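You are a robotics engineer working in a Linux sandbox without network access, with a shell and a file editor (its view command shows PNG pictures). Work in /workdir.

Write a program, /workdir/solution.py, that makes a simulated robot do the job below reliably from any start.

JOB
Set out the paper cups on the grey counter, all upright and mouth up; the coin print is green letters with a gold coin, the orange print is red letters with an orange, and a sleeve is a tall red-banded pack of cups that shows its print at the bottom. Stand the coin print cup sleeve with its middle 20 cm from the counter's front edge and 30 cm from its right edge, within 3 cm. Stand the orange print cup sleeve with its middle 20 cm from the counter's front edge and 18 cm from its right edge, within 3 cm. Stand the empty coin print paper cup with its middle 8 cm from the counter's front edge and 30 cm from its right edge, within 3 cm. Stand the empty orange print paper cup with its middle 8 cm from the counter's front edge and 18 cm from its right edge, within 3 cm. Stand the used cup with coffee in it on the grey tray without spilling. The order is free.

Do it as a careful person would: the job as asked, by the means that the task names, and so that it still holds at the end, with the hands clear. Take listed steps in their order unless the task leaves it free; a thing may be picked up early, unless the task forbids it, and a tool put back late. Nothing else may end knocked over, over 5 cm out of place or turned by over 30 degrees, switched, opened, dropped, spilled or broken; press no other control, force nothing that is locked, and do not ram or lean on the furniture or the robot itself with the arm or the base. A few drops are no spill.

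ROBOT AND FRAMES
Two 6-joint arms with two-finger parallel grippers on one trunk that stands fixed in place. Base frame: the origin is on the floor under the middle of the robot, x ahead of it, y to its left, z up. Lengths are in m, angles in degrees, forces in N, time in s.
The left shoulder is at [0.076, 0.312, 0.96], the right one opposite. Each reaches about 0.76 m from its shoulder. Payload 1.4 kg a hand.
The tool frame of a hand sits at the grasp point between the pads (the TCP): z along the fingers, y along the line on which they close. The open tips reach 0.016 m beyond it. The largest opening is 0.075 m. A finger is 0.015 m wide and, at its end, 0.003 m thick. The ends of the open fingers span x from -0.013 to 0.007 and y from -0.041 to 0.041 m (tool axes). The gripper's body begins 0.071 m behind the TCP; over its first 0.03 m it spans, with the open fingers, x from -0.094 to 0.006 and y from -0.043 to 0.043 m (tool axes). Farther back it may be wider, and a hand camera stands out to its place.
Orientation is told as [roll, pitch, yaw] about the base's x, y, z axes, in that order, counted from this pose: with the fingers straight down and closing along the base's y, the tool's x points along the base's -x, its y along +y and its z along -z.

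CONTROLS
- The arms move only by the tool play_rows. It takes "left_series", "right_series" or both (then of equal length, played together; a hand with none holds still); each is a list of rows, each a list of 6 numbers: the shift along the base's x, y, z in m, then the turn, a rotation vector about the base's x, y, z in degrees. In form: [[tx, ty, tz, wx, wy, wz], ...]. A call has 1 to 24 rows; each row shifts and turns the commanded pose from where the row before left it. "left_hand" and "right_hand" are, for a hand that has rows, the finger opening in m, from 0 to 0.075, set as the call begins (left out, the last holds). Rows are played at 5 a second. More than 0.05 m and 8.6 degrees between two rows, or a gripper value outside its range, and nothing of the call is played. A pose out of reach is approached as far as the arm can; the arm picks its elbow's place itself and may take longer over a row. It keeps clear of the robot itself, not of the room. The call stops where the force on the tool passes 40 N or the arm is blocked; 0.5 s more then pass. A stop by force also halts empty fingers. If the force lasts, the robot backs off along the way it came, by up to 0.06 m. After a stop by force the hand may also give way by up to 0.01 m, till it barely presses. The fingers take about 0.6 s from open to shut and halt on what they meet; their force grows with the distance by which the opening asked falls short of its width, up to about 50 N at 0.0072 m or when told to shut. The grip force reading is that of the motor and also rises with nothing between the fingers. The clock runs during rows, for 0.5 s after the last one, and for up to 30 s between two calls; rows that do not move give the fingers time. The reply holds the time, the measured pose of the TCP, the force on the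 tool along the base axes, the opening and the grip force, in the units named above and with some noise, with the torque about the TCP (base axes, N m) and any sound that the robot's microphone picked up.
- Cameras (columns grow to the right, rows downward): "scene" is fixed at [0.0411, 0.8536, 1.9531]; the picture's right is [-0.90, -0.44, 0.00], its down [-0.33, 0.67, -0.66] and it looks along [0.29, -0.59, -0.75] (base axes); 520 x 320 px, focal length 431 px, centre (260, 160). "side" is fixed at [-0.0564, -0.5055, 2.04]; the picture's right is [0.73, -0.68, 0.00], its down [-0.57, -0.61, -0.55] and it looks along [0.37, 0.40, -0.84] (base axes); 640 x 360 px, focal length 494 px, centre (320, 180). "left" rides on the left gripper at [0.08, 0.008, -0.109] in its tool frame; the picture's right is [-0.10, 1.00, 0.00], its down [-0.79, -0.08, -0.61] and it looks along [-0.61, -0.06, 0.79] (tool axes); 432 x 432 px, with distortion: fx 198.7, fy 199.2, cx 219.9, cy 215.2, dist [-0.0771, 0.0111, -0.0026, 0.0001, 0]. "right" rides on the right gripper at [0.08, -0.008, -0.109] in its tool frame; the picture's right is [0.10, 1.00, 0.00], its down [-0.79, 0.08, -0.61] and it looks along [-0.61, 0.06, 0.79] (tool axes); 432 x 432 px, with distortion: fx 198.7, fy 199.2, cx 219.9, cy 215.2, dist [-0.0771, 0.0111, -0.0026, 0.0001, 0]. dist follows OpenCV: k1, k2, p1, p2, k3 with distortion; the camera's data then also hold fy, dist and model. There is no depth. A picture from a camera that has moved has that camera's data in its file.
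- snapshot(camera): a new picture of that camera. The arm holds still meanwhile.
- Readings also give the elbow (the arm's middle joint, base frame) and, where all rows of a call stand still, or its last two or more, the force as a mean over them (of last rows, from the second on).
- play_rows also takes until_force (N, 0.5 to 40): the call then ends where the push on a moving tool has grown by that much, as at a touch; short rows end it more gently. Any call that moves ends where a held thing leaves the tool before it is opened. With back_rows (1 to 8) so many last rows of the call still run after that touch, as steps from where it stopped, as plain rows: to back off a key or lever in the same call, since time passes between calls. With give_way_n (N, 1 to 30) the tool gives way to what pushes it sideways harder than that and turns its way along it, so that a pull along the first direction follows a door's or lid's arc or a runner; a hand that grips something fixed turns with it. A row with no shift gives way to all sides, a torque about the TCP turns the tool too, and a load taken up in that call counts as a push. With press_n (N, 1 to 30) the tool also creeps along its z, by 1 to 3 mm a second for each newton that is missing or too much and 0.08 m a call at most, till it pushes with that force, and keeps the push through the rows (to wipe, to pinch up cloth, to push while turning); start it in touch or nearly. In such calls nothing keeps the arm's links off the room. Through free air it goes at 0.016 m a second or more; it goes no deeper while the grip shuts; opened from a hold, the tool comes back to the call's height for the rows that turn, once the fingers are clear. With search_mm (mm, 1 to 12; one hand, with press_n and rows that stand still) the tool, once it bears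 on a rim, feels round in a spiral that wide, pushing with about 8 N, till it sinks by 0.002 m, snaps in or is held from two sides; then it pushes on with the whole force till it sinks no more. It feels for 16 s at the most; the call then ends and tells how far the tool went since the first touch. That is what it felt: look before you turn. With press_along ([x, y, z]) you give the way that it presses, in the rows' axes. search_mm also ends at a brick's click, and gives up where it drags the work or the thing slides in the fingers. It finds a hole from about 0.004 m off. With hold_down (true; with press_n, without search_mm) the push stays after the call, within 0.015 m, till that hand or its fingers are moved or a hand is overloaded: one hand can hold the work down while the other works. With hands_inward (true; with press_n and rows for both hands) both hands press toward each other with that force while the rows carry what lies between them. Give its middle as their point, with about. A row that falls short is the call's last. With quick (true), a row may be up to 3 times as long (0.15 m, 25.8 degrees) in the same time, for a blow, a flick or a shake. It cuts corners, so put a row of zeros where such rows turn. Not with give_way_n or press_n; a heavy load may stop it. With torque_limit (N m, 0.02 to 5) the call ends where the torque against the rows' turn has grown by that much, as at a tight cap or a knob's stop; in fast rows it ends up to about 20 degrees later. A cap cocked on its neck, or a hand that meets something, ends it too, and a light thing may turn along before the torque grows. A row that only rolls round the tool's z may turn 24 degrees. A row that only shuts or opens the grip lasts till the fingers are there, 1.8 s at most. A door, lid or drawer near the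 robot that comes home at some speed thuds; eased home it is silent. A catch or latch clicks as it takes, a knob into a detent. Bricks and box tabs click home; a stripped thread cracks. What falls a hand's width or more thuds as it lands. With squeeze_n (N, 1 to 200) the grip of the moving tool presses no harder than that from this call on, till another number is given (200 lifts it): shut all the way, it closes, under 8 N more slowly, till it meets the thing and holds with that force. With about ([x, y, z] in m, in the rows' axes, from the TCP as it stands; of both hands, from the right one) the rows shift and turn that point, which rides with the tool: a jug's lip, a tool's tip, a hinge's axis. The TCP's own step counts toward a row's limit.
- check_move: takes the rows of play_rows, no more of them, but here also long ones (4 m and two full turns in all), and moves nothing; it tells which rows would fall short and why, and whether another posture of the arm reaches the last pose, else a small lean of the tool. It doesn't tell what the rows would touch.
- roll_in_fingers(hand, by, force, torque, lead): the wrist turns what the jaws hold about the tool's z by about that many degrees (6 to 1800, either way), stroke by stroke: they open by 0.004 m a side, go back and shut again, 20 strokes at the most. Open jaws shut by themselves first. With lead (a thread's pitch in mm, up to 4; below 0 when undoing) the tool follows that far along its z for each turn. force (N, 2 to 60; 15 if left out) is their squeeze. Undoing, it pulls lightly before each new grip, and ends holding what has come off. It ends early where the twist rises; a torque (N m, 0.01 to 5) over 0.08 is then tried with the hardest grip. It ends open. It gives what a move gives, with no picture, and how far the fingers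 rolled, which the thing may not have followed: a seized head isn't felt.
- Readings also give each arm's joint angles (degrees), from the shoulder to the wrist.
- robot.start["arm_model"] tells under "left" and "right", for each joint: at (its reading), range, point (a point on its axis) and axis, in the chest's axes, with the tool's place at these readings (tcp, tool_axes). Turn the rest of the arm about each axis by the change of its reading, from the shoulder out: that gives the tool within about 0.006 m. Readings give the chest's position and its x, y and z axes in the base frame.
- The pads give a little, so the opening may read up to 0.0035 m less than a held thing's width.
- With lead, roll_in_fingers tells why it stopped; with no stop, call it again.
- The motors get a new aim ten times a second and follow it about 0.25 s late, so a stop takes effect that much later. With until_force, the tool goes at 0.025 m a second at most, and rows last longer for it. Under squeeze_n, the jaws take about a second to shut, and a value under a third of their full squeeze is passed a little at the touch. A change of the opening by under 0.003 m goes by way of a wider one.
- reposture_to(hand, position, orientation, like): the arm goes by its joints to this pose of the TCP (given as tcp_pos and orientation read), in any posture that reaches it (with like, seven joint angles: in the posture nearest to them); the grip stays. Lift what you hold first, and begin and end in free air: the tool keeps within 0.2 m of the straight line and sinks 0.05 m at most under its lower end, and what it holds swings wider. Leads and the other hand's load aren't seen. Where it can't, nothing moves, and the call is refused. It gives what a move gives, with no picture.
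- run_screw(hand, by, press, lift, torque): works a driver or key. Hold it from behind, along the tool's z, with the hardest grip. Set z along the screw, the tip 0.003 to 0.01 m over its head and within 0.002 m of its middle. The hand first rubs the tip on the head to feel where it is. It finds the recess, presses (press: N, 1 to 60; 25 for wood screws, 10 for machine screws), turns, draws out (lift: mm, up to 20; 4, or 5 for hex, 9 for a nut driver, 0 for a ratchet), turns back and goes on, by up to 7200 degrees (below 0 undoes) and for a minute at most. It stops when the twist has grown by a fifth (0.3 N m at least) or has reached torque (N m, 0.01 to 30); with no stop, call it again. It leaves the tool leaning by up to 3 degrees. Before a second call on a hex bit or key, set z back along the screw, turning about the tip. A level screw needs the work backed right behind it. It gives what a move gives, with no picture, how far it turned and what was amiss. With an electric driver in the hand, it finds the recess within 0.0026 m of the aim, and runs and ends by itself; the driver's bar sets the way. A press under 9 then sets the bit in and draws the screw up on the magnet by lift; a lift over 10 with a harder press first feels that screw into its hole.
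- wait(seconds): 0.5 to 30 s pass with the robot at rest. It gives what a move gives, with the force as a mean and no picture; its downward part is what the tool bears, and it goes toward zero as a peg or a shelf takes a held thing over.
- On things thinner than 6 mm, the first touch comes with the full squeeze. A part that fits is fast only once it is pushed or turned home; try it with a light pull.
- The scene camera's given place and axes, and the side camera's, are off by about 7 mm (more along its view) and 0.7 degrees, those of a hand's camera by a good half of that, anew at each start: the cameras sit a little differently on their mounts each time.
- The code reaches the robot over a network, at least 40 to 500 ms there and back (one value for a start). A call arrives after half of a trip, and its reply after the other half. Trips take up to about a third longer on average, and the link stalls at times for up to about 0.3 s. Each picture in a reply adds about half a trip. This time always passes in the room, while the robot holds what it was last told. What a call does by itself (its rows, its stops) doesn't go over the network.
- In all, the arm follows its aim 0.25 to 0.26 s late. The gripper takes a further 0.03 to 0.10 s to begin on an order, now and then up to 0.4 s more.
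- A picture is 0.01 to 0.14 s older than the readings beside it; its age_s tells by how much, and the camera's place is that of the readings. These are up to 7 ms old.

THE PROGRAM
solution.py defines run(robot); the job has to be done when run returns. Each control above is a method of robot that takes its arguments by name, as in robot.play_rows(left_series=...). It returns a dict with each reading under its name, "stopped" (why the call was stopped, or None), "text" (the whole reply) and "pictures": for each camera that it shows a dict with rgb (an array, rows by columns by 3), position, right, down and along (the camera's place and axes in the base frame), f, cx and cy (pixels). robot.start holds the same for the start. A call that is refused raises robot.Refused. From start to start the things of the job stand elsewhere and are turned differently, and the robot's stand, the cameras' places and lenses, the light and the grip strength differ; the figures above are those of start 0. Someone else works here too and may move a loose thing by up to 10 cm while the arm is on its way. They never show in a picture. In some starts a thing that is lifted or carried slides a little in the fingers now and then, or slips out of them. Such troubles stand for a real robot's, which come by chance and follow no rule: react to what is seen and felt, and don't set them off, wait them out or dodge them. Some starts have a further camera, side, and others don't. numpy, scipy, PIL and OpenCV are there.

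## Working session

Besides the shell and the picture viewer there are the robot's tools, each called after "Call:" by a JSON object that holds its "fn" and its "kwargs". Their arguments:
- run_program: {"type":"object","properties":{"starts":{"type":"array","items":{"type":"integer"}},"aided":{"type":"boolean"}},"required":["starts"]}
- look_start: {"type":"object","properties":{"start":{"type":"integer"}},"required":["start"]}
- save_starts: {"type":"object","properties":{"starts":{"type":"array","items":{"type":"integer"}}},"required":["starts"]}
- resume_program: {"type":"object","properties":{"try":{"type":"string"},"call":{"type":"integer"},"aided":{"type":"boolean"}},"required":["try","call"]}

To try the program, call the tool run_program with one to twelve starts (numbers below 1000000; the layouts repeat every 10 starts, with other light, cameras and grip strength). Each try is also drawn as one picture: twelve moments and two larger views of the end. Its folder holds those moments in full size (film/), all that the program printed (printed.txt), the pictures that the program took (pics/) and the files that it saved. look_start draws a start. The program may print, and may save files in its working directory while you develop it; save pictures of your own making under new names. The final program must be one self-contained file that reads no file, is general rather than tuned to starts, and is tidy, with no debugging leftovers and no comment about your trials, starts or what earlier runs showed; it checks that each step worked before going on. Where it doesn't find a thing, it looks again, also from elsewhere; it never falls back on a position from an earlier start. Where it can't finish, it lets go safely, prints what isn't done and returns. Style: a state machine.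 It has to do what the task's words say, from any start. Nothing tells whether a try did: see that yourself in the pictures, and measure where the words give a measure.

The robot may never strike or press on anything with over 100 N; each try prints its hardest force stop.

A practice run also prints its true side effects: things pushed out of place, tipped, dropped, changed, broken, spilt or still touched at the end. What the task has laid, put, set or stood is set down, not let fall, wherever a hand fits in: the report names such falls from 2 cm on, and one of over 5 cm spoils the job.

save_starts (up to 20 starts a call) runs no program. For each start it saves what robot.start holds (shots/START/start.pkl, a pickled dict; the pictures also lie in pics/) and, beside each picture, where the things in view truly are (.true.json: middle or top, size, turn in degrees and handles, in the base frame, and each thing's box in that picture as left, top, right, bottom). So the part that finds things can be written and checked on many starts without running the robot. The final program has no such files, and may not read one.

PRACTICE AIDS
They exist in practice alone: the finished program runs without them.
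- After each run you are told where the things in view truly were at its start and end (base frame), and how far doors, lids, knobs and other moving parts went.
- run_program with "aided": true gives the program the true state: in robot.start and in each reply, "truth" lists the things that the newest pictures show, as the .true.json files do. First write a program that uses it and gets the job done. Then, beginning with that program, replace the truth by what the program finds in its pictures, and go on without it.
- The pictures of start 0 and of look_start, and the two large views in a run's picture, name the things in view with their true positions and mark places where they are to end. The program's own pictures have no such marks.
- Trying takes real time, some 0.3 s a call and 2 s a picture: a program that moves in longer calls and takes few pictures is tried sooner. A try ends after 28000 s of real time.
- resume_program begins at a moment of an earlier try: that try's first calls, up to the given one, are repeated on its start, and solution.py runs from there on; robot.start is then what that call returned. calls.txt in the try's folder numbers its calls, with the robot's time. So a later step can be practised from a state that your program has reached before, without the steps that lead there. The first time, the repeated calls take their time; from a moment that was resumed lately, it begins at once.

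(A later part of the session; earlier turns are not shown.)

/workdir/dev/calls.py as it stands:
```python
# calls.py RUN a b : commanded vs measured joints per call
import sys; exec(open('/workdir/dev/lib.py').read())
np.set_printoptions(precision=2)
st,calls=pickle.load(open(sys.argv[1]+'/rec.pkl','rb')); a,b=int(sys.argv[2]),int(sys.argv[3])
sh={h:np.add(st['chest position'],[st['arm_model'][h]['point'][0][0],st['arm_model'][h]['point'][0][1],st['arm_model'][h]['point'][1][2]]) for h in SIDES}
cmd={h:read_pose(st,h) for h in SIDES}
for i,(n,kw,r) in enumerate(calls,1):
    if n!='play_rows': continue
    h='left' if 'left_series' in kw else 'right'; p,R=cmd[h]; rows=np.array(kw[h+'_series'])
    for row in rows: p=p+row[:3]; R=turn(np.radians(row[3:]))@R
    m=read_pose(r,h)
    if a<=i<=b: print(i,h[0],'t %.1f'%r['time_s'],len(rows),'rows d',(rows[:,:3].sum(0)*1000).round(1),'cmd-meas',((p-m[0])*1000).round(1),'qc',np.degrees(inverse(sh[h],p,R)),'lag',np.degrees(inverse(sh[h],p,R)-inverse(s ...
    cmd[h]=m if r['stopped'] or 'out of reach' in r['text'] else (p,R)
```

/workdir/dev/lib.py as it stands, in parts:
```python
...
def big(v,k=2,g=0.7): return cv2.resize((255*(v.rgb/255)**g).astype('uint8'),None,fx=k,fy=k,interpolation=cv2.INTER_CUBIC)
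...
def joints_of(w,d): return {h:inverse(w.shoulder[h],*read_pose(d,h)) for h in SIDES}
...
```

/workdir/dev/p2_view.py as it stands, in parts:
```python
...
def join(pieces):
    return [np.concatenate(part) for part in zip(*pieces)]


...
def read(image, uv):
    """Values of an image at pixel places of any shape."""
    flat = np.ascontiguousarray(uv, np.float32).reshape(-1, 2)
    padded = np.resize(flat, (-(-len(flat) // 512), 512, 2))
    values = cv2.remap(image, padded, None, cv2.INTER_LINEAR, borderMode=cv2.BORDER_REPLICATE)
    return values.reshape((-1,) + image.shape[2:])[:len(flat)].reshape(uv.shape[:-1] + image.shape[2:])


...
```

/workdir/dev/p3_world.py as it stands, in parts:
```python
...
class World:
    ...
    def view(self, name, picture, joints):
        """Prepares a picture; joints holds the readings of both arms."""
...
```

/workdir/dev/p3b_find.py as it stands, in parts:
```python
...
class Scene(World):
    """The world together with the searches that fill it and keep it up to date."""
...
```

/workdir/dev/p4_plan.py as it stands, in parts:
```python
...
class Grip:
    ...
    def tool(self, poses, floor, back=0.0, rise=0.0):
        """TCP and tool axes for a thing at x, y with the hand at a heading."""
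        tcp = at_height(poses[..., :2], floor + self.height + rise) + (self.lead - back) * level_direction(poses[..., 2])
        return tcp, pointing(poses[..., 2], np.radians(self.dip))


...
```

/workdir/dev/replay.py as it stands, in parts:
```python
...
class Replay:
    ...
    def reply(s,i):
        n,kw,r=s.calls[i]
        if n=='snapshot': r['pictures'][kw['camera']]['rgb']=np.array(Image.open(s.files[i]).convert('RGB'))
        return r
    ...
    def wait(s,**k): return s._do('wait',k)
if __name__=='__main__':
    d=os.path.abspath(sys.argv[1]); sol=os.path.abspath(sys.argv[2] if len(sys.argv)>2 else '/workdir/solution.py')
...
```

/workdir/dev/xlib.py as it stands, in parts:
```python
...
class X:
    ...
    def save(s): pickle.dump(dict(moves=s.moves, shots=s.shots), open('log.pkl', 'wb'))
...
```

```bash
cd /workdir; python3 dev/calls.py runs/013_start27 186 200 900 | cut -c1-1400; tail -40 runs/013_start27/log.txt
```

```text
187 r t 257.4 5 rows d [-63.2  -4.   -4.6] cmd-meas [-4.7 -0.2 -1.4] qc [  2.69  -5.91 132.13   0.87  11.86  -8.62] lag [ 0.08 -0.61  0.32  1.06 -0.19 -0.04] F [4.4, 0.4, 0.4] 0.0575  time_s: 257.4
left_tcp_pos: [0.2283, 0.3153, 1.1378]
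left_orientation: [0.0, -51.1, 5.3]
left_wrist_force: [0.5, 0.0, -2.1]
left_torque: [0.01, -0.05, 0.04]
left_gripper_width: 0.0747
left_grasp_force: 0.0
left_joint angles: [-5.0, -45.7, 0.0, 104.4, 70.1, 90.2, 0.2]
left_elbow: [-0.108, 0.2852, 1.1462]
right_tcp_pos: [0.4526, -0.2538, 0.9493]
right_orientation: [0.2, -54.6, 17.2]
right_wrist_force: [4.4, 0.4, 0.4]
right_torque: [0.01, -0.05, -0.05]
right_gripper_width: 0.0575
right_grasp_force: 4.6
right_joint angles: [2.6, -5.2, 0.0, 131.8, -0.3, 78.0, -8.6]
right_elbow: [0.0553, -0.2993, 1.2228]
right joints allow a turn about the tool's z of: [130.0, -110.0]
chest position: [0.0001, 0.0, 0.96]
chest axes: [[1.0, 0.0, 0.0], [0.0, 1.0, 0.0], [0.0, 0.0, 1.0]]
188 r t 259.0 5 rows d [-62.1   9.2  -3.5] cmd-meas [-2.8  1.  -2.9] qc [  6.07 -20.28 143.26   4.5    8.79  -6.61] lag [ 0.3   0.11 -0.05  0.9  -0.22  0.22] F [5.0, -1.8, 1.3] 0.0575  time_s: 259.0
left_tcp_pos: [0.2283, 0.3153, 1.1378]
left_orientation: [0.0, -51.1, 5.3]
left_wrist_force: [0.1, -0.8, -1.3]
left_torque: [-0.02, -0.01, 0.02]
left_gripper_width: 0.0747
left_grasp_force: 0.2
left_joint angles: [-5.0, -45.7, 0.0, 104.4, 70.1, 90.2, 0.2]
left_elbow: [-0.108, 0.2852, 1.1462]
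right_tcp_pos: [0.3887, -0.2458, 0.9473]
right_orientation: [-0.3, -54.0, 17.3]
right_wrist_force: [5.0, -1.8, 1.3]
right_torque: [-0.06, -0.04, 0.07]
right_gripper_width: 0.0575
right_grasp_force: 4.4
right_joint angles: [5.8, -20.4, 0.0, 143.3, 3.6, 81.0, -6.8]
right_elbow: [-0.01, -0.3076, 1.2106]
right joints allow a turn about the tool's z of: [130.0, -110.0]
chest position: [0.0001, 0.0, 0.96]
chest axes: [[1.0, 0.0, 0.0], [0.0, 1.0, 0.0], [0.0, 0.0, 1.0]]
190 r t 260.4 2 rows d [ 4.2  4.4 -8.8] cmd-meas [ 1.2  1.6 -1. ] qc [  7.15 -17.9  143.53   2.28   7.85  -6.2 ] lag [ 0.54  0.38  0.1  -0.66 -0.7   0.37] F [-1.3, -0.8, 2.0] 0.0575  time_s: 260.4
left_tcp_pos: [0.2282, 0.3153, 1.1379]
left_orientation: [0.0, -51.1, 5.3]
left_wrist_force: [0.7, -0.8, -0.5]
left_torque: [0.01, -0.05, 0.06]
left_gripper_width: 0.0747
left_grasp_force: 0.0
left_joint angles: [-5.0, -45.7, 0.0, 104.4, 70.1, 90.2, 0.2]
left_elbow: [-0.108, 0.2852, 1.1462]
right_tcp_pos: [0.3889, -0.242, 0.9367]
right_orientation: [0.1, -52.4, 17.3]
right_wrist_force: [-1.3, -0.8, 2.0]
right_torque: [-0.04, 0.11, 0.05]
right_gripper_width: 0.0575
right_grasp_force: 4.7
right_joint angles: [6.7, -18.3, 0.0, 143.4, 2.9, 81.6, -6.5]
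right_elbow: [-0.0, -0.3069, 1.2114]
right joints allow a turn about the tool's z of: [130.0, -110.0]
chest position: [0.0001, 0.0, 0.96]
chest axes: [[1.0, 0.0, 0.0], [0.0, 1.0, 0.0], [0.0, 0.0, 1.0]]
191 r t 261.9 4 rows d [ -2.2  -0.3 -12.7] cmd-meas [-4.  -0.2 -6.8] qc [  7.18 -17.32 146.74  -2.13   7.85  -6.36] lag [ 0.16  0.38  0.52  0.38 -0.25  0.13] F [0.3, -1.9, 3.0] 0.0575  time_s: 261.9
left_tcp_pos: [0.2282, 0.3153, 1.1379]
left_orientation: [0.0, -51.1, 5.3]
left_wrist_force: [0.6, -0.2, -2.2]
left_torque: [0.0, -0.05, 0.02]
left_gripper_width: 0.0747
left_grasp_force: 0.0
left_joint angles: [-5.0, -45.7, 0.0, 104.4, 70.1, 90.2, 0.2]
left_elbow: [-0.108, 0.2852, 1.1462]
right_tcp_pos: [0.392, -0.2405, 0.9298]
right_orientation: [-0.9, -54.4, 18.1]
right_wrist_force: [0.3, -1.9, 3.0]
right_torque: [0.02, 0.07, -0.01]
right_gripper_width: 0.0575
right_grasp_force: 5.3
right_joint angles: [7.0, -17.7, 0.0, 146.2, -2.4, 81.9, -6.5]
right_elbow: [-0.0018, -0.3048, 1.211]
right joints allow a turn about the tool's z of: [130.0, -110.0]
chest position: [0.0001, 0.0, 0.96]
chest axes: [[1.0, 0.0, 0.0], [0.0, 1.0, 0.0], [0.0, 0.0, 1.0]]
192 r t 262.9 2 rows d [-4.2 -2.5 -0.8] cmd-meas [-7.6 -1.9 -7.4] qc [  6.53 -18.1  146.98  -0.89   8.52  -6.66] lag [-0.38 -0.21  0.58  1.61  0.48 -0.28] F [1.3, -1.1, 1.3] 0.0575  time_s: 262.9
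left_tcp_pos: [0.2282, 0.3153, 1.138]
left_orientation: [0.0, -51.1, 5.3]
left_wrist_force: [1.1, -0.2, -0.6]
left_torque: [-0.04, -0.04, 0.03]
left_gripper_width: 0.0747
left_grasp_force: 0.0
left_joint angles: [-5.0, -45.7, 0.0, 104.4, 70.1, 90.2, 0.2]
left_elbow: [-0.108, 0.2852, 1.1462]
right_tcp_pos: [0.3913, -0.2413, 0.9296]
right_orientation: [-0.8, -54.4, 17.8]
right_wrist_force: [1.3, -1.1, 1.3]
right_torque: [-0.01, -0.03, -0.05]
right_gripper_width: 0.0575
right_grasp_force: 4.9
right_joint angles: [6.8, -17.9, 0.0, 146.3, -2.4, 81.8, -6.4]
right_elbow: [0.0011, -0.3072, 1.211]
right joints allow a turn about the tool's z of: [130.0, -110.0]
chest position: [0.0001, 0.0, 0.96]
chest axes: [[1.0, 0.0, 0.0], [0.0, 1.0, 0.0], [0.0, 0.0, 1.0]]
193 r t 265.1 7 rows d [0. 0. 0.] cmd-meas [-4.7 -1.6 -4.2] qc [  6.53 -18.1  146.98  -0.89   8.52  -6.66] lag [-0.37 -0.26  0.48  0.84  0.43 -0.25] F [1.2, 1.6, 0.4] 0.0749  time_s: 265.1
left_tcp_pos: [0.2282, 0.3153, 1.138]
left_orientation: [0.0, -51.1, 5.3]
left_wrist_force: [-0.4, -1.2, -1.3]
left_mean force: [0.27, -0.64, -1.21]
left_torque: [0.02, -0.02, 0.0]
left_gripper_width: 0.0747
left_grasp_force: 0.0
left_joint angles: [-5.0, -45.7, 0.0, 104.4, 70.1, 90.2, 0.2]
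left_elbow: [-0.108, 0.2852, 1.1462]
right_tcp_pos: [0.3884, -0.2416, 0.9264]
right_orientation: [-0.5, -53.5, 17.6]
right_wrist_force: [1.2, 1.6, 0.4]
right_mean force: [1.07, 0.51, 1.09]
right_torque: [0.04, -0.05, 0.0]
right_gripper_width: 0.0749
right_grasp_force: 0.0
right_joint angles: [6.8, -17.8, 0.0, 146.4, -1.6, 81.8, -6.5]
right_elbow: [0.0027, -0.3086, 1.2108]
right joints allow a turn about the tool's z of: [130.0, -110.0]
chest position: [0.0001, 0.0, 0.96]
chest axes: [[1.0, 0.0, 0.0], [0.0, 1.0, 0.0], [0.0, 0.0, 1.0]]
194 r t 266.6 4 rows d [-9.8 -2.1  3.3] cmd-meas [-4.2 -0.9 -1.5] qc [  6.26 -21.52 148.58   0.44   8.73  -6.8 ] lag [-0.29 -0.64  0.31  0.99  0.46 -0.21] F [2.2, 1.8, 0.8] 0.0749  time_s: 266.6
left_tcp_pos: [0.2282, 0.3153, 1.1381]
left_orientation: [0.0, -51.2, 5.3]
left_wrist_force: [0.8, 0.0, -0.5]
left_torque: [0.02, -0.05, 0.06]
left_gripper_width: 0.0747
left_grasp_force: 0.1
left_joint angles: [-5.0, -45.7, 0.0, 104.4, 70.1, 90.2, 0.2]
left_elbow: [-0.108, 0.2852, 1.1462]
right_tcp_pos: [0.3781, -0.2444, 0.9271]
right_orientation: [-0.6, -53.6, 17.6]
right_wrist_force: [2.2, 1.8, 0.8]
right_torque: [-0.01, -0.07, -0.06]
right_gripper_width: 0.0749
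right_grasp_force: 0.0
right_joint angles: [6.6, -20.9, 0.0, 148.2, -0.5, 81.7, -6.6]
right_elbow: [-0.0123, -0.3056, 1.2055]
right joints allow a turn about the tool's z of: [130.0, -110.0]
chest position: [0.0001, 0.0, 0.96]
chest axes: [[1.0, 0.0, 0.0], [0.0, 1.0, 0.0], [0.0, 0.0, 1.0]]
195 r t 268.3 5 rows d [-14.5  -3.4   3.5] cmd-meas [-3.8 -2.  -1.9] qc [  5.65 -26.15 150.19   3.56   9.31  -7.12] lag [-0.71 -0.51  0.25  1.01  0.88 -0.4 ] F [3.0, 2.2, 1.4] 0.0749  time_s: 268.3
left_tcp_pos: [0.2282, 0.3153, 1.1381]
left_orientation: [0.0, -51.2, 5.3]
left_wrist_force: [-0.1, -0.4, 0.0]
left_torque: [-0.01, -0.06, 0.02]
left_gripper_width: 0.0747
left_grasp_force: 0.0
left_joint angles: [-5.0, -45.7, 0.0, 104.4, 70.1, 90.2, 0.2]
left_elbow: [-0.108, 0.2852, 1.1462]
right_tcp_pos: [0.3632, -0.2468, 0.931]
right_orientation: [-0.6, -53.6, 17.6]
right_wrist_force: [3.0, 2.2, 1.4]
right_torque: [-0.02, 0.0, -0.12]
right_gripper_width: 0.0749
right_grasp_force: 0.2
right_joint angles: [6.3, -25.6, 0.0, 150.0, 2.5, 81.6, -6.7]
right_elbow: [-0.0352, -0.3115, 1.1975]
right joints allow a turn about the tool's z of: [130.0, -110.0]
chest position: [0.0001, 0.0, 0.96]
chest axes: [[1.0, 0.0, 0.0], [0.0, 1.0, 0.0], [0.0, 0.0, 1.0]]
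196 r t 269.9 5 rows d [-30.7  -8.    6.1] cmd-meas [-4.2 -1.3 -3.3] qc [  3.75 -36.36 153.13  11.04  10.97  -8.13] lag [-0.67 -0.45  0.42  0.89  0.95 -0.67] F [4.3, 0.1, 0.8] 0.0749  time_s: 269.9
left_tcp_pos: [0.2282, 0.3152, 1.1381]
left_orientation: [0.0, -51.2, 5.3]
left_wrist_force: [-0.9, -0.7, -0.9]
left_torque: [0.03, -0.04, 0.1]
left_gripper_width: 0.0747
left_grasp_force: 0.0
left_joint angles: [-5.0, -45.7, 0.0, 104.3, 70.2, 90.2, 0.2]
left_elbow: [-0.108, 0.2852, 1.1462]
right_tcp_pos: [0.3329, -0.2555, 0.9385]
right_orientation: [0.0, -53.7, 16.9]
right_wrist_force: [4.3, 0.1, 0.8]
right_torque: [-0.03, -0.09, 0.0]
right_gripper_width: 0.0749
right_grasp_force: 0.1
right_joint angles: [4.4, -35.9, 0.0, 152.7, 10.1, 79.9, -7.5]
right_elbow: [-0.0726, -0.3116, 1.1763]
right joints allow a turn about the tool's z of: [130.0, -110.0]
chest position: [0.0001, 0.0, 0.96]
chest axes: [[1.0, 0.0, 0.0], [0.0, 1.0, 0.0], [0.0, 0.0, 1.0]]
198 r t 271.5 9 rows d [-99.2 -58.7 198.2] cmd-meas [-57.4 -44.4 173.6] qc [ -5.61 -44.47 104.27  70.89   0.44  -0.12] lag [ -4.54   8.15 -48.48  44.33 -13.75  10.15] F [1.3, 1.7, -3.8] 0.0749  time_s: 271.5
left_tcp_pos: [0.2282, 0.3153, 1.1382]
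left_orientation: [0.0, -51.2, 5.3]
left_wrist_force: [0.7, -0.5, -0.9]
left_torque: [-0.02, -0.03, 0.07]
left_gripper_width: 0.0747
left_grasp_force: 0.1
left_joint angles: [-5.0, -45.7, 0.0, 104.3, 70.2, 90.2, 0.2]
left_elbow: [-0.108, 0.2852, 1.1462]
right_tcp_pos: [0.2869, -0.2711, 0.9598]
right_orientation: [0.1, -54.6, 16.3]
right_wrist_force: [1.3, 1.7, -3.8]
right_torque: [0.06, -0.06, -0.01]
right_gripper_width: 0.0749
right_grasp_force: 0.1
right_joint angles: [-1.0, -52.5, 0.0, 152.7, 26.5, 75.8, -10.3]
right_elbow: [-0.1303, -0.2967, 1.1209]
right hand out of reach, approached as far as the arm can: row 3 (row 3: the arm would meet the robot's body; short by 0.009 m and 0.0 degrees)
right joints allow a turn about the tool's z of: [0.0, -120.0]
chest position: [0.0001, 0.0, 0.96]
chest axes: [[1.0, 0.0, 0.0], [0.0, 1.0, 0.0
      target err [ 7.2 -0.2] z -0.5 tilt 0 miss [-33.9  -1.1   2.8]
   line r off [ 1.3 -1.1  0.7] [ 0.1 -0.4 -0.2] lead [-0.1  0.1  0.1 -0.1  0.1 -0.1] w 0.0744 F [-9.2, -2.1, -1.0]
   line r off [-0.7 -0.9  0.7] [-0.1 -0.  -0. ] lead [-0.   0.2 -0.  -0.1  0.1 -0. ] w 0.0744 F [-7.7, -2.0, -1.6]
   line r off [-0.1 -0.4  0.2] [-0.1 -0.   0.1] lead [-0.   0.2 -0.  -0.1  0.1  0. ] w 0.0744 F [-13.0, -1.7, -1.0]
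   look #79 right stray [0.6 0.2 0. ] [-0.1  0.5  0.1] os:0.31/0.79 cs:0.54/0.74 oc:0.76/0.79
      target err [ 5.8 -0.8] z -0.5 tilt 0 miss [ 0.8 -0.9  0.1]
== -> GRASP t=243.4 call 178 real 418
== -> LIFT t=246.2 call 179 real 422
   width 0.0618 2.3
   line r off [ 0.  -0.4 -4.1] [-0.   0.4 -0.1] lead [ 0.  -0.4  0.  -0.2  0.  -0.1] w 0.0618 F [2.8, 0.1, -1.2]
   look #80 right stray [ 0.8  0.3 -0.8] [-0.2  0.6 -0. ] os:0.34/0.78 cs:0.59/0.78
      target err [ 6.4 -0.1] z 13.5 tilt 1 miss 
   held: moved by [-0.3 -0.9 -0. ] foot z 12.9 clear 0.84
== -> CARRY t=248.5 call 182 real 428
      leg off [-1.1 -0.5 -1.7] w 0.0618
      leg off [1.1 1.  0.1] w 0.0618
      leg off [0.5 0.7 3.2] w 0.0574
   look #81 right stray [ 0.5  2.8 -0.3] [-0.1  0.1  0.2] os:0.24/0.76 cs:0.26/0.79 counter:0.16/0.86
      target err [ 7.3 -0.5] z 22.5 tilt 4 miss 
   held: moved by [ 1.5 -2.7 -1.3] foot z 20.6 clear 0.88
      leg off [1.8 0.5 2. ] w 0.0575
      leg off [-1.7 -1.1  1. ] w 0.0575
   look #82 right stray [ 0.3 -0.7 -1.3] [ 0.1 -0.1  0.1] os:0.41/0.79 cc:1.00/0.81 uc:0.50/0.66 counter:0.45/0.86
      target err [7.3 2.2] z 18.5 tilt 4 miss 
   held: moved by [-0.5 -0.1  0. ] foot z 18.0 clear 0.93
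   line r off [-2.2 -0.3 -4.6] [-0.   1.2  0.2] lead [ 0.2  0.1 -0.4  0.1 -0.3  0.1] w 0.0575 F [-1.3, -0.8, 2.0]
== -> SET_DOWN t=260.4 call 190 real 450
   line r off [3.9 0.6 4. ] [ 0.  -0.9 -0. ] lead [ 0.  -0.  -0.2  0.5 -0.1  0. ] w 0.0575 F [0.3, -1.9, 3.0]
   line r off [ 3.  -0.   3.8] [ 0.1 -0.9 -0.2] lead [-0.1 -0.  -0.1  0.9  0.2 -0.1] w 0.0575 F [1.3, -1.1, 1.3]
== -> RELEASE t=262.9 call 192 real 455
   width 0.0575 4.9
== -> WITHDRAW t=265.1 call 193 real 458
   width 0.0749 0.0
   line r off [ 0.9 -0.2 -1.5] [-0.  -0.1 -0.1] lead [-0.1  0.  -0.1  0.3  0.2  0. ] w 0.0749 F [2.2, 1.8, 0.8]
   line r off [ 0.4  1.3 -0.4] [-0.1 -0.1 -0.1] lead [-0.3 -0.  -0.2  0.5  0.5 -0.1] w 0.0749 F [3.0, 2.2, 1.4]
   line r off [0.4 0.1 1. ] [ 0.2 -0.1 -0.3] lead [-0.4  0.  -0.2  0.5  0.6 -0.3] w 0.0749 F [4.3, 0.1, 0.8]
      weak/shifted used cup q 0.72 sight 1.00 [1.5 3. ]
   look #83 right stray [ 1.3  1.3 -1.6] [0.  0.1 0. ] os:0.46/0.81 cs:0.39/0.80 cc:0.76/0.81 uc:1.00/0.61 oc:1.00/0.79 counter:0.78/0.85
      target err [9.1 0.3] z -0.5 tilt 0 miss [-54.6   2.4   9.8]
== -> RETREAT t=269.9 call 197 real 464
```

```bash
cd /workdir; ls runs/013_start27 runs/013_start27/pics | head -100; cat dev/mont.py; grep -n "look #2[6-9]\|look #3[0-2]\|look #4[0-3]\|look #5[0-3]" runs/013_start27/log.txt
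```

```text
runs/013_start27:
calls.txt
film
film.png
log.txt
pics
printed.txt
rec.pkl
solution.py

runs/013_start27/pics:
000_left.json
000_left.png
000_right.json
000_right.png
000_scene.json
000_scene.png
000_side.json
000_side.png
006_scene.json
006_scene.png
007_left.json
007_left.png
008_right.json
008_right.png
010_left.json
010_left.png
013_left.json
013_left.png
016_right.json
016_right.png
019_right.json
019_right.png
021_scene.json
021_scene.png
022_left.json
022_left.png
023_right.json
023_right.png
026_right.json
026_right.png
027_scene.json
027_scene.png
029_right.json
029_right.png
030_scene.json
030_scene.png
032_right.json
032_right.png
035_right.json
035_right.png
039_right.json
039_right.png
043_right.json
043_right.png
047_right.json
047_right.png
058_right.json
058_right.png
061_scene.json
061_scene.png
062_left.json
062_left.png
063_right.json
063_right.png
066_left.json
066_left.png
067_scene.json
067_scene.png
069_left.json
069_left.png
070_scene.json
070_scene.png
072_left.json
072_left.png
074_left.json
074_left.png
079_left.json
079_left.png
082_left.json
082_left.png
089_left.json
089_left.png
097_left.json
097_left.png
100_scene.json
100_scene.png
101_left.json
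101_left.png
102_right.json
102_right.png
104_left.json
104_left.png
105_scene.json
105_scene.png
107_left.json
107_left.png
108_scene.json
108_scene.png
110_left.json
import sys,glob
from PIL import Image, ImageDraw
# mont.py cols size files...
cols=int(sys.argv[1]); S=int(sys.argv[2]); fs=sys.argv[3:]
rows=(len(fs)+cols-1)//cols
ims=[Image.open(f).convert('RGB') for f in fs]
H=max(int(S*i.height/i.width) for i in ims)
im=Image.new('RGB',(cols*S,rows*H))
for i,(f,a) in enumerate(zip(fs,ims)):
    a=a.resize((S,int(S*a.height/a.width)),Image.LANCZOS)
    ImageDraw.Draw(a).text((3,3),f.split('/')[-1],fill=(255,255,0))
    im.paste(a,((i%cols)*S,(i//cols)*H))
im.save('/tmp/m.png')
89:   look #26 left stray [-1.1 -1.   0.1] [ 0.4 -0.1  0.3] os:0.87/0.77 cs:0.69/0.77 uc:1.00/0.70 oc:0.89/0.73 counter:0.15/0.86
90:   look #27 scene stray [ 0.1 -0.   0. ] [-0. -0.  0.] os:0.89/0.69 cs:0.98/0.73 uc:0.45/0.78 oc:0.50/0.81 counter:0.65/0.87
95:   look #28 left stray [ 0.2 -2.4  0.2] [ 0.3  0.3 -0.2] os:0.81/0.80 cs:0.27/0.74 uc:0.95/0.78 oc:0.32/0.79 counter:0.12/0.86
98:   look #29 left stray [-0.2 -2.1  0.1] [ 0.2  0.2 -0.1] os:0.88/0.80 cs:0.11/0.80 uc:0.13/0.85 oc:0.31/0.79
103:   look #30 left stray [-0.4 -1.5 -2. ] [-0.3 -0.  -0.1] os:1.00/0.80 uc:0.42/0.65 oc:0.45/0.77
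106:   look #31 left stray [-0.9 -0.6 -4.3] [ 0.7  0.8 -0.3] os:1.00/0.80 uc:0.40/0.78 oc:0.37/0.78
112:   look #32 left stray [-2.2  2.3 -4.5] [ 0.4  0.6 -0.4] os:1.00/0.79 oc:0.71/0.79
144:   look #40 scene stray [0. 0. 0.] [-0. -0. -0.] os:0.88/0.70 cs:0.89/0.73 uc:0.45/0.80 oc:0.47/0.82 counter:0.66/0.87
149:   look #41 left stray [ 0.  -1.3  2. ] [ 0.1  0.1 -0.1] os:0.81/0.81 cs:0.28/0.75 uc:0.95/0.80 oc:0.34/0.79 counter:0.12/0.86
152:   look #42 left stray [ 0.3 -1.8  0.8] [-0.1 -0.  -0.2] os:0.89/0.79 cs:0.16/0.69 oc:0.34/0.79
159:   look #43 left stray [1.5 1.4 0.4] [0.1 0.2 0. ] os:0.84/0.80 cs:0.27/0.75 uc:0.95/0.80 oc:0.37/0.81 counter:0.11/0.85
179:   look #50 scene stray [0.1 0.  0. ] [-0. -0.  0.] os:0.89/0.69 cs:0.98/0.73 uc:0.48/0.79 oc:0.48/0.81 counter:0.65/0.87
184:   look #51 left stray [-0.3 -1.1  1.7] [ 0.1  0.1 -0.2] os:0.80/0.79 cs:0.30/0.76 uc:1.00/0.81 oc:0.39/0.80 counter:0.12/0.86
187:   look #52 left stray [ 0.3 -2.   0.7] [-0.1  0.  -0.2] os:0.85/0.79 cs:0.19/0.71 uc:0.15/0.83 oc:0.34/0.80
193:   look #53 left stray [ 1.4 -2.2  0.5] [-0.2 -0.1 -0.2] os:1.00/0.80 uc:0.50/0.76 oc:0.48/0.77
```

```bash
cd /workdir; cat > dev/pic.py <<'EOF'
# pic.py RUN n.. -> file names of the n-th snapshots
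import sys,glob,os
d=sys.argv[1]; fs=[f for f in sorted(glob.glob(d+'/pics/*.png'),key=lambda f:int(os.path.basename(f).split('_')[0])) if not os.path.basename(f).startswith('000')]
print(' '.join(fs[int(n)-1] for n in sys.argv[2:]))
EOF
python3 dev/mont.py 3 432 $(python3 dev/pic.py runs/013_start27 28 29 30 31 32 42); cat dev/xlib.py | head -60; cat dev/bx.sh
```

```text
import pickle
np.set_printoptions(precision=4, suppress=True, linewidth=170)
LOG = open('log.txt', 'w')
def log(*a): print(*a, file=LOG, flush=True)
class X:
    def __init__(s, robot):
        s.r = robot; s.last = robot.start; s.w = w = World(robot.start)
        s.aim = {h: s.joints(h) for h in SIDES}; s.moves = []; s.shots = []
        s.T = {}
        for t in robot.start['truth']:
            if 'cup sleeve' in t['name'] or 'paper cup' in t['name']:
                th = Thing('sleeve' in t['name'], t['name']); w.things.append(th)
                w.belief.reset(th, [*t['centre'][:2], t['size'][2]], [0.0007, 0.0007, 0.0005])
        for h in SIDES: w.view(h, robot.start['pictures'][h], s.both())
    def thing(s, name, near=None):
        c = [t for t in s.w.things if name in t.role]
        return min(c, key=lambda t: 0 if near is None else np.linalg.norm(s.w.xy(t) - near))
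    def both(s): return {h: s.joints(h) for h in SIDES}
    def joints(s, h): return inverse(s.w.shoulder[h], *read_pose(s.last, h))
    def pose(s, h): return s.w.true_pose(h, s.joints(h))
    def follow(s, h, path, step=0.03, spin=6, hold=0, grip=None, **kw):
        sh = s.w.shoulder[h]; path = np.vstack([s.aim[h], path]); before = s.joints(h)
        fine = np.vstack([np.linspace(a, b, 20, endpoint=False) for a, b in zip(path, path[1:])] + [path[-1]])
        p, R = forward(sh, fine)
        cost = np.maximum(np.linalg.norm(np.diff(p, axis=0), axis=1) / step, np.linalg.norm(turn_of(R[1:] @ R[:-1].transpose(0, 2, 1)), axis=1) / np.radians(spin))
        t = np.concatenate([[0], np.cumsum(cost + 1e-9)]); n = int(np.ceil(t[-1]))
        q = np.stack([np.interp(np.linspace(0, t[-1], n + 1), t, c) for c in fine.T], 1)
        p, R = forward(sh, q)
        rows = np.hstack([np.diff(p, axis=0), np.degrees(turn_of(R[1:] @ R[:-1].transpose(0, 2, 1)))]).tolist() + [[0.] * 6] * hold
        if grip is not None: kw[h + '_hand'] = grip
        s.aim[h] = q[-1]
        while rows:
            s.last = s.r.play_rows(**{h + '_series': rows[:24]}, **kw); rows = rows[24:]
            if s.last['stopped'] or 'out of reach' in s.last['text']:
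                log('STOP', s.last['stopped'], s.last['text'][:300]); s.aim[h] = s.joints(h); break
        s.moves.append((h, q, before, s.joints(h), {k: v for k, v in s.last.items() if k != 'pictures'}))
        log(' ', h, 't=%.1f' % s.last['time_s'], 'dq', np.degrees(q[-1] - q[0]).round(1), 'lag', np.degrees(s.joints(h) - q[-1]).round(2), 'w', s.last[h + '_gripper_width'], s.last[h + '_grasp_force'], 'F', s.last[h + '_wrist_force'], s.last.get('heard', ''))
    def line(s, h, p, R, fix=True, **kw):
        """straight to the true pose p,R; with fix the present lag is kept"""
        lag = s.aim[h] - s.joints(h)
        p0, R0 = s.pose(h) if fix else s.w.true_pose(h, s.aim[h])
        f = np.linspace(0, 1, 6)[1:, None]
        q = s.w.joints_for(h, p0 + f * (p - p0), turn(f * turn_of(R @ R0.T)) @ R0)
        s.follow(h, q + (lag if fix else 0), **kw)
        a, A = s.pose(h); log('   at', a, 'err mm', ((a - p) * 1000).round(1), 'deg', np.degrees(turn_of(A @ R.T)).round(1))
    def goto(s, h, p, R, **kw):
        q = s.w.joints_for(h, np.array(p), R); assert joint_room(q) > -0.03, np.degrees(q)
        s.follow(h, q[None], **kw)
    def grip(s, h, width, hold=5, **kw): s.follow(h, s.aim[h][None], grip=width, hold=hold, **kw)
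    def park(s):
        for h, sg in (('left', 1), ('right', -1)):
            p, R = read_pose(s.last, h)
            if p[2] < 1: s.follow(h, inverse(s.w.shoulder[h], p + [-0.03, 0, 0.1], R)[None], step=0.045)
            s.follow(h, np.radians([[sg * 5, -45, 105, 70, 0, 0]]), step=0.045, spin=8)
    def snap(s, cam, tag='', fit=False, align=False):
        r = s.r.snapshot(camera=cam); s.shots.append((tag, cam, r, {k: v for k, v in s.last.items() if k != 'pictures'}))
        log('snap', len(s.shots) - 1, cam, tag, [(t['name'].replace(' print', '').replace(' paper', ''), t['centre'], t['tilt']) for t in r.get('truth', []) if 'cup sleeve' in t['name'] or 'paper cup' in t['name']] if not fit else '')
        if fit:
            w = s.w; v = w.view(cam, r['pictures'][cam], s.both())
#!/bin/bash
cd /workdir/dev && cat p0_head.py p1_kin.py p2_view.py p3_world.py xlib.py $1 > ../solution.py
```

View /tmp/m.png

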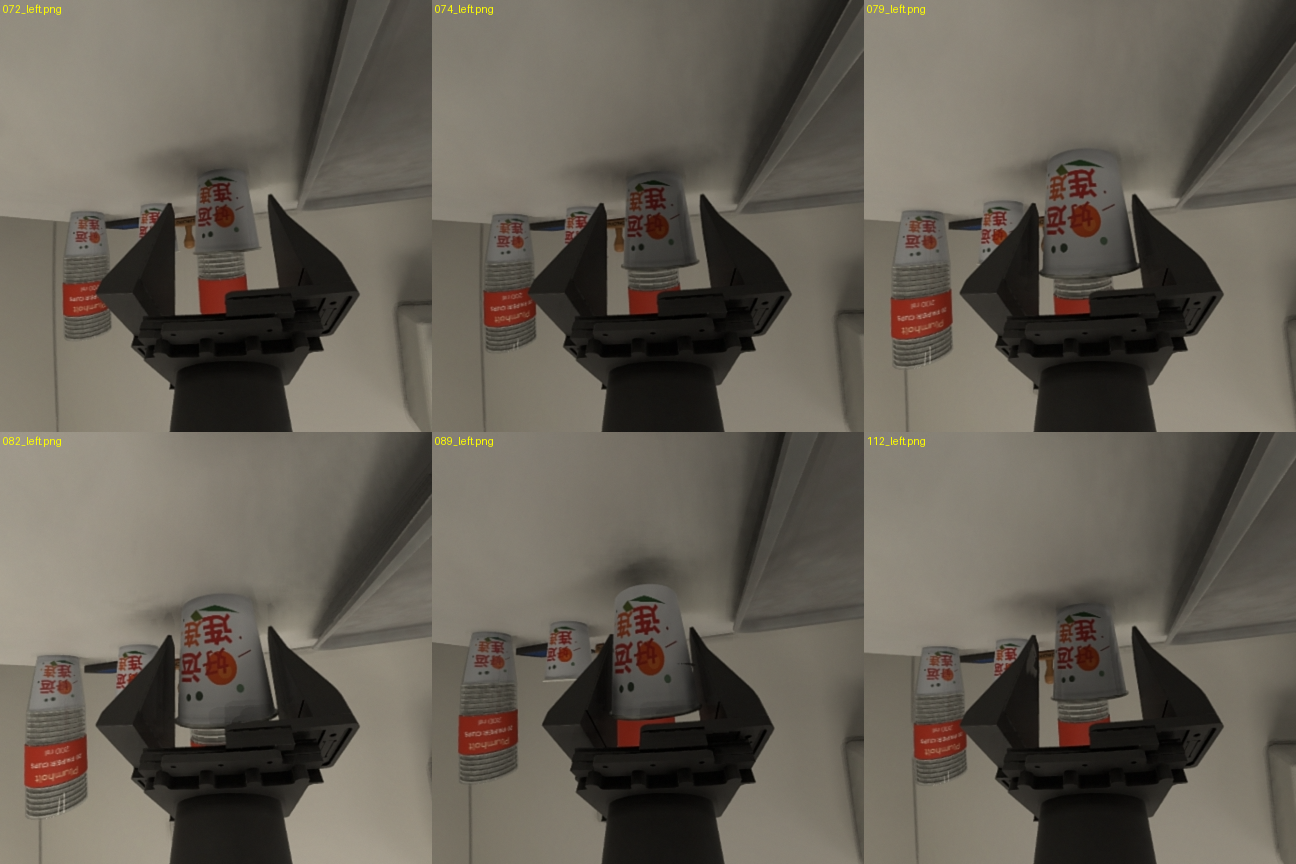

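```bash
cd /workdir; cat > dev/t_mask.py <<'EOF'
exec(open('/workdir/dev/lib.py').read())
sys.path.insert(0,'/workdir/dev'); from replay import Replay
def snaps(d):
    R=Replay(d); return R,[i for i in sorted(R.files)]
def backproject(v,uv,tool,axis,val):
    K=np.array([[v.focal[0],0,v.centre[0]],[0,v.focal[1],v.centre[1]],[0,0,1]])
    xy=cv2.undistortPoints(np.float32(uv).reshape(-1,1,2),K,v.dist).reshape(-1,2)
    ray=np.c_[xy,np.ones(len(xy))]@v.axes.T@tool[1]; eye=tool[1].T@(v.eye-tool[0])
    t=(val-eye[axis])/ray[:,axis]; return eye+t[:,None]*ray
if __name__=='__main__':
    R,idx=snaps('runs/013_start27'); w=Scene(R.start)
    for n in (2,4,5,3,6,7,28):
        r=R.reply(idx[n-1]); cam=list(r['pictures'])[0]; v=w.view(cam,r['pictures'][cam],joints_of(w,R.start))
    im=big(v,3,0.45); Image.fromarray(im[500:,200:1150]).save('/tmp/m.png')
    pickle.dump((v,w.mount),open('/tmp/v.pkl','wb'))
    print(w.mount)
EOF
python3 dev/t_mask.py
```

```text
{'left': (array([ 0.0883,  0.0087, -0.1132]), array([[-0.0968, -0.7875, -0.6086],
       [ 0.9953, -0.0779, -0.0576],
       [-0.0021, -0.6114,  0.7914]])), 'right': (array([ 0.0873, -0.0093, -0.1097]), array([[ 0.0978, -0.7876, -0.6084],
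       [ 0.9952,  0.0771,  0.0601],
       [-0.0004, -0.6114,  0.7913]]))}
```

View /tmp/m.png

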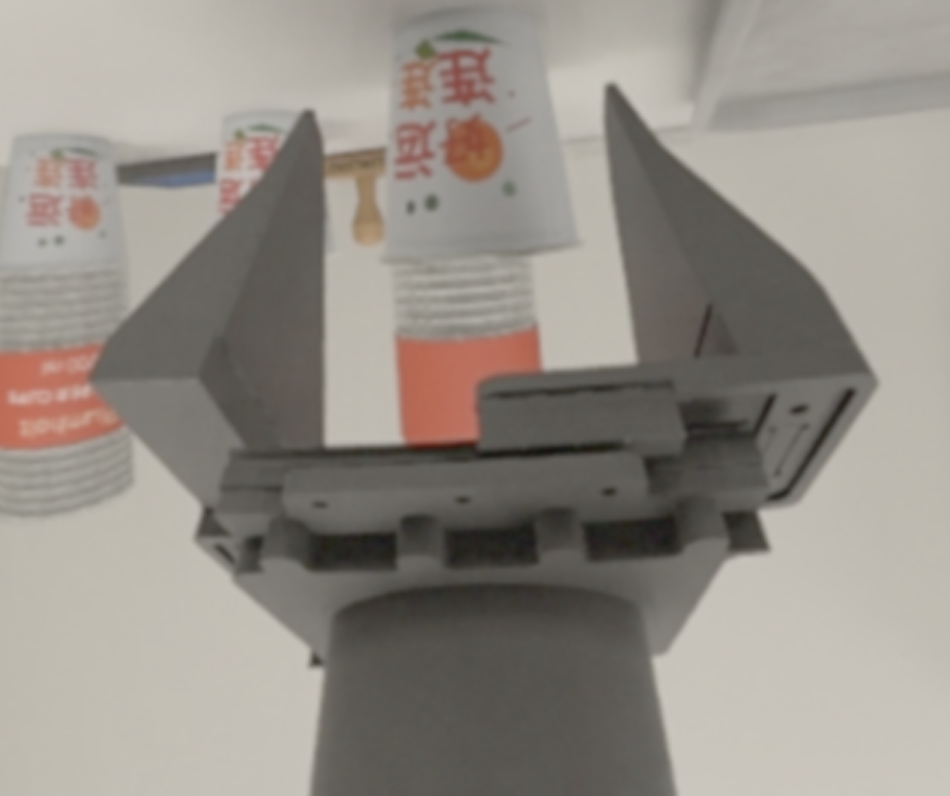

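```bash
cd /workdir; cat > /tmp/bp.py <<'EOF'
__name__='x'
exec(open('/workdir/dev/t_mask.py').read())
R,idx=snaps('runs/013_start27'); w=Scene(R.start)
for n in (2,4,5,3,6,7,28):
    r=R.reply(idx[n-1]); cam=list(r['pictures'])[0]; v=w.view(cam,r['pictures'][cam],joints_of(w,R.start))
c=lambda p:(np.array(p,float)+(200,500)+.5)/3-.5
print(backproject(v,c([(310,110),(265,178),(130,322),(93,378),(612,85),(655,150),(815,275),(878,380),(478,380),(478,445),(800,500),(232,450),(765,490)]),v.tool,0,0.007))
print(backproject(v,c([(323,445)]),v.tool,1,-0.039),backproject(v,c([(638,362)]),v.tool,1,0.039))
print(backproject(v,c([(195,540),(768,548),(325,650),(665,652),(312,796),(675,796)]),v.tool,0,-0.01))
EOF
python3 /tmp/bp.py
```

```text
[[ 0.007  -0.0377  0.0127]
 [ 0.007  -0.0428 -0.0134]
 [ 0.007  -0.0582 -0.051 ]
 [ 0.007  -0.06   -0.0621]
 [ 0.007   0.0388  0.0126]
 [ 0.007   0.0426 -0.014 ]
 [ 0.007   0.0603 -0.0502]
 [ 0.007   0.0608 -0.0698]
 [ 0.007   0.0035 -0.0649]
 [ 0.007   0.0032 -0.0748]
 [ 0.007   0.0432 -0.0848]
 [ 0.007  -0.0321 -0.0744]
 [ 0.007   0.0394 -0.0832]]
[[-0.0531 -0.039  -0.045 ]] [[-0.0423  0.039  -0.0336]]
[[-0.01   -0.0426 -0.0808]
 [-0.01    0.0433 -0.0849]
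 [-0.01   -0.0194 -0.095 ]
 [-0.01    0.0258 -0.0963]
 [-0.01   -0.0187 -0.1099]
 [-0.01    0.0238 -0.1103]]
```

```bash
cd /workdir; grep -n -B12 -A12 "SHIFT" runs/013_start28/log.txt | head -90 | cut -c1-200
```

```text
270-   look #64 right stray [ 1.3  0.3 -0.7] [ 0.4 -0.   0.1] os:0.90/0.76 cs:0.90/0.72 cc:0.73/0.84 uc:1.00/0.65 oc:0.56/0.78 counter:0.21/0.84
271-   look #65 scene stray [ 0.  -0.1  0.2] [-0. -0.  0.] os:0.29/0.74 cs:1.00/0.71 cc:1.00/0.81 uc:1.00/0.83 oc:1.00/0.83 counter:0.36/0.87
272-      target err [ 1.8 -2.7] z -0.0 tilt 0 miss [-94.  118.9 141.8]
273-   look #66 right stray [0.7 0.  1.3] [ 0.6 -0.3 -0.2] os:0.78/0.70 cs:0.94/0.61 cc:0.21/0.78 uc:0.55/0.72 oc:0.24/0.74
274-   look #67 scene stray [ 0.  -0.   0.1] [-0. -0.  0.] os:0.80/0.75 cs:1.00/0.72 cc:1.00/0.81 uc:1.00/0.82 oc:1.00/0.83 counter:0.60/0.87
275-      target err [ 1.8 -2.6] z -0.0 tilt 0 miss [-74.8  -2.5  95.4]
276-      leg off [-1.7  4.1 -1. ] w 0.0751
277-   line r off [ 2.3  3.6 -1. ] [0.8 0.1 0.3] lead [ 0.  -0.3  0.2  0.3 -0.1 -0.1] w 0.0751 F [1.9, -3.0, 1.9]
278-== -> APPROACH t=216.9 call 162 real 362
279-      weak/shifted used cup q 0.48 sight 0.53 [-1.5 -3. ]
280-      weak/shifted orange cup q 0.85 sight 0.45 [ 0. -3.]
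281-   look #68 right stray [2.4 0.7 1.5] [ 0.1  0.2 -0.2] os:0.97/0.76 cs:0.48/0.65 cc:0.18/0.62 uc:0.56/0.66 oc:0.45/0.73 counter:0.30/0.86
282:   SHIFT 0.14022838514366506
283-      target err [ 3.6 -2.7] z -0.0 tilt 0 miss [-57.1   3.6  11.3]
284-== -> WITHDRAW t=216.9 call 163 real 363
285-   width 0.0751 0.1
286-   line r off [-0.7 -0.7 -2.7] [-0.1 -0.  -0.2] lead [ 0.1 -0.3 -0.   0.6 -0.1 -0.1] w 0.0751 F [-1.0, 1.9, -2.1]
287-   line r off [-0.1  0.4 -2.8] [ 0.1  0.5 -0.1] lead [ 0.  -0.4 -0.1  0.6  0.1 -0.2] w 0.0751 F [-3.7, 2.9, -2.7]
288-   line r off [-0.8 -0.1 -1.4] [0.1 0.4 0.1] lead [ 0.1 -0.6  0.2 -0.   0.   0.1] w 0.0751 F [0.4, 2.2, -2.0]
289-   look #69 right stray [2.4 2.4 0.5] [ 0.3  0.2 -0.1] os:0.97/0.77 cs:0.52/0.71 cc:0.15/0.67 uc:0.60/0.70 oc:0.44/0.71 counter:0.24/0.86
290-      target err [ 3.4 -2.9] z -0.0 tilt 0 miss [-58.9   4.5  21. ]
291-== -> RETREAT t=220.8 call 167 real 369
292-== -> PLAN t=225.2 call 168 real 373
293-      weak/shifted used cup q -0.26 sight 2.00 [1.5 1.5]
294-   look #70 scene stray [ 0.2 -0.   0.1] [-0. -0.  0.] os:1.00/0.75 cs:1.00/0.72 cc:1.00/0.81 uc:1.00/0.81 oc:1.00/0.83 counter:0.71/0.87
295-   look #71 left stray [ 0.4 -0.2  0.7] [-0.1 -0.4 -0.1] cs:1.00/0.70 cc:0.39/0.84 uc:1.00/0.83
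296-   look #72 right stray [-0.   1.3  1.4] [ 0.  -0.4  0. ] os:1.00/0.77 cs:0.82/0.74 cc:1.00/0.79 uc:0.15/0.51 oc:1.00/0.78 counter:0.91/0.80
297:   SHIFT 0.14200088027896166
298-   margin 0.018
299-== -> REACH t=225.2 call 171 real 376
300-     orange sleeve  [ 0.61  -0.306] [0.254 0.072] [0.    0.724] 0.00 err [ 3.1 -3.1] z -0.0 tilt 0
301-     coin sleeve    [ 0.559 -0.079] [0.201 0.299] [0.144 0.042] 0.02 err [ 3.6 -3. ] z 0.5 tilt 0
302-     coin cup       [ 0.439 -0.077] [0.081 0.301] [0.488 0.147] 0.00 err [ 3.7 -2.9] z -0.5 tilt 0
303-     used cup       [0.53  0.209] [0.172 0.587] [0.    0.648] 0.57 err [ 5.1 -2. ] z 3.5 tilt 0
304-     orange cup     [ 0.439 -0.196] [0.082 0.182] [0.    0.639] 0.00 err [ 2.9 -2.7] z -0.5 tilt 0
305-     tray [0.53  0.25  0.035] counter [ 0.356 -0.377 -0.003] [array([-0.3,  1. , -2. , -2.7,  0.3, -1.2]), array([ 0.3,  0.6, -1.2,  3.9, -1.7, -1.6])]
306-   MOVE orange sleeve right dip 13 head [52.5 67.5] to [ 0.557 -0.198] n 7 cost 32.2
307-   look #73 right stray [ 1.   0.7 -0.6] [ 0.4 -0.1  0.1] os:0.98/0.74 cs:0.90/0.71 cc:0.73/0.85 uc:1.00/0.66 oc:0.55/0.77 counter:0.21/0.78
308-   look #74 scene stray [ 0.  -0.1  0.1] [-0. -0.  0.] os:0.30/0.70 cs:1.00/0.72 cc:1.00/0.81 uc:1.00/0.82 oc:1.00/0.83 counter:0.36/0.87
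309-      target err [ 2.9 -3.1] z -0.0 tilt 0 miss [-97.1 118.5 144.6]
310-   look #75 right stray [ 0.7 -0.7  0.5] [ 0.6 -0.3 -0.2] os:0.80/0.72 cs:0.92/0.65 cc:0.21/0.68 uc:0.55/0.73 oc:0.24/0.76
311-   look #76 scene stray [ 0.1 -0.   0.1] [-0. -0.  0.] os:0.80/0.76 cs:1.00/0.71 cc:1.00/0.81 uc:1.00/0.80 oc:1.00/0.83 counter:0.59/0.87
312-      target err [ 2.7 -3.1] z -0.0 tilt 0 miss [-75.4  -2.2  90.6]
313-      leg off [0.  1.2 0.7] w 0.0751
314-   line r off [1.  0.7 0.8] [ 0.3 -0.3  0.3] lead [-0.1 -0.1 -0.1  0.4 -0.  -0.1] w 0.0751 F [2.6, -4.1, 2.2]
315-== -> APPROACH t=233.9 call 178 real 389
316-      weak/shifted used cup q 0.45 sight 0.53 [3. 3.]
317-   look #77 right stray [2.3 0.3 1.4] [ 0.2  0.2 -0.2] os:0.98/0.76 cs:0.40/0.66 cc:0.21/0.64 uc:0.55/0.66 oc:0.42/0.75 counter:0.29/0.86
318:   SHIFT 0.13859022332040621
319-      target err [ 3.6 -3.6] z -0.0 tilt 0 miss [-57.5   0.6  13.7]
320-== -> WITHDRAW t=233.9 call 179 real 390
321-   width 0.0751 0.1
322-   line r off [-0.9  0.1  0.1] [-0.   0.4 -0. ] lead [-0.  -0.2  0.3 -0.3  0.   0.2] w 0.0751 F [-5.8, 5.8, -1.8]
323-   line r off [ 0.7 -2.8 -0. ] [-0.2 -0.6 -0.1] lead [-0.  -0.3  0.2  0.5  0.1 -0.1] w 0.0751 F [5.5, -5.7, 0.9]
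324-   line r off [-0.4  0.6 -4. ] [ 0.3  0.6 -0.1] lead [ 0.  -0.5  0.1  0.4  0.1 -0.1] w 0.0751 F [0.4, 1.8, -2.2]
325-   look #78 right stray [2.3 2.2 0.2] [ 0.3  0.2 -0.1] os:0.97/0.75 cs:0.43/0.73 cc:0.18/0.74 uc:0.56/0.65 oc:0.42/0.74 counter:0.25/0.86
326-      target err [ 3.3 -3.9] z -0.0 tilt 0 miss [-58.5   2.2  20.5]
327-== -> RETREAT t=237.9 call 183 real 396
328-== -> PLAN t=242.1 call 184 real 401
329-      weak/shifted used cup q -0.31 sight 2.00 [1.5 1.5]
330-   look #79 scene stray [ 0.2 -0.   0.1] [-0. -0.  0.] os:1.00/0.74 cs:1.00/0.72 cc:1.00/0.81 uc:1.00/0.81 oc:1.00/0.83 counter:0.71/0.87
331-   look #80 left stray [ 0.3 -0.2  0.9] [-0.1 -0.4 -0.1] cs:1.00/0.68 cc:0.39/0.82 uc:1.00/0.84
332-   look #81 right stray [-0.1  1.1  1.3] [-0.  -0.4 -0.1] os:1.00/0.74 cs:0.82/0.75 cc:1.00/0.78 uc:0.24/0.50 oc:1.00/0.78 counter:0.93/0.81
333:   SHIFT 0.14200088027896166
334-   margin 0.018
335-== -> REACH t=242.1 call 187 real 405
336-     orange sleeve  [ 0.61  -0.307] [0.253 0.072] [0.    0.724] 0.00 err [ 3.1 -4.1] z -0.0 tilt 0
337-     coin sleeve    [ 0.559 -0.08 ] [0.201 0.299] [0.144 0.042] 0.02 err [ 3.8 -3.8] z 0.5 tilt 0
338-     coin cup       [ 0.439 -0.078] [0.081 0.301] [0.488 0.147] 0.00 err [ 3.9 -3.5] z -0.5 tilt 0
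339-     used cup       [0.53  0.208] [0.172 0.587] [0.    0.648] 0.57 err [ 5.2 -2.8] z 3.5 tilt 0
340-     orange cup     [ 0.439 -0.196] [0.082 0.182] [0.    0.639] 0.00 err [ 2.8 -3.3] z -0.5 tilt 0
341-     tray [0.53  0.25  0.035] counter [ 0.356 -0.378 -0.004] [array([-0.3,  1. , -2. , -2.7,  0.3, -1.2]), array([ 0.2,  0.6, -1.2,  3.9, -1.6, -1.6])]
342-   MOVE orange sleeve right dip 13 head [52.5 67.5] to [ 0.557 -0.199] n 7 cost 32.1
343-   look #82 right stray [ 0.7  0.2 -0.7] [ 0.3 -0.1  0.1] os:0.98/0.75 cs:0.90/0.72 cc:0.71/0.85 uc:1.00/0.67 oc:0.56/0.78 counter:0.21/0.74
344-   look #83 scene stray [ 0.  -0.1  0.1] [-0. -0.  0.] os:0.30/0.70 cs:1.00/0.72 cc:1.00/0.81 uc:1.00/0.82 oc:1.00/0.83 counter:0.36/0.87
345-      target err [ 2.9 -4. ] z -0.0 tilt 0 miss [-98.3 117.8 142.5]
346-   look #84 right stray [1.6 0.3 0.5] [ 0.5 -0.3 -0.1] os:0.78/0.73 cs:0.90/0.63 cc:0.23/0.80 uc:0.53/0.71 oc:0.19/0.70
347-   look #85 scene stray [ 0.1 -0.   0.1] [-0. -0.  0.] os:0.82/0.75 cs:1.00/0.71 cc:1.00/0.81 uc:1.00/0.78 oc:1.00/0.83 counter:0.60/0.87
348-      target err [ 2.8 -4. ] z -0.0 tilt 0 miss [-75.   -4.5  95.1]
349-      leg off [-2.5  0.6 -0.5] w 0.0751
350-   line r off [-1.   2.4 -0.4] [0.8 0.3 0.5] lead [ 0.1  0.1 -0.4  1.  -0.2 -0.2] w 0.0751 F [-1.8, 1.0, 2.1]
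351-== -> APPROACH t=251.1 call 194 real 417
352-      weak/shifted used cup q 0.49 sight 0.53 [0. 3.]
353-      weak/shifted orange cup q 0.75 sight 0.47 [ 0. -3.]
354-   look #86 right stray [2.3 0.4 1.4] [-0.   0.2 -0.2] os:0.98/0.77 cs:0.57/0.69 cc:0.16/0.73 uc:0.60/0.66 oc:0.47/0.71 counter:0.30/0.86
355:   SHIFT 0.14000089285429596
356-      target err [ 3.6 -4.1] z -0.0 tilt 0 miss [-61.1   2.3  12.5]
357-== -> WITHDRAW t=251.1 call 195 real 419
358-   width 0.0751 0.1
359-   line r off [ 0.5  1.2 -0.2] [0.4 0.7 0.1] lead [-0.  -0.1 -0.1  0.3 -0.2 -0.2] w 0.0751 F [-2.1, 1.4, -1.5]
```

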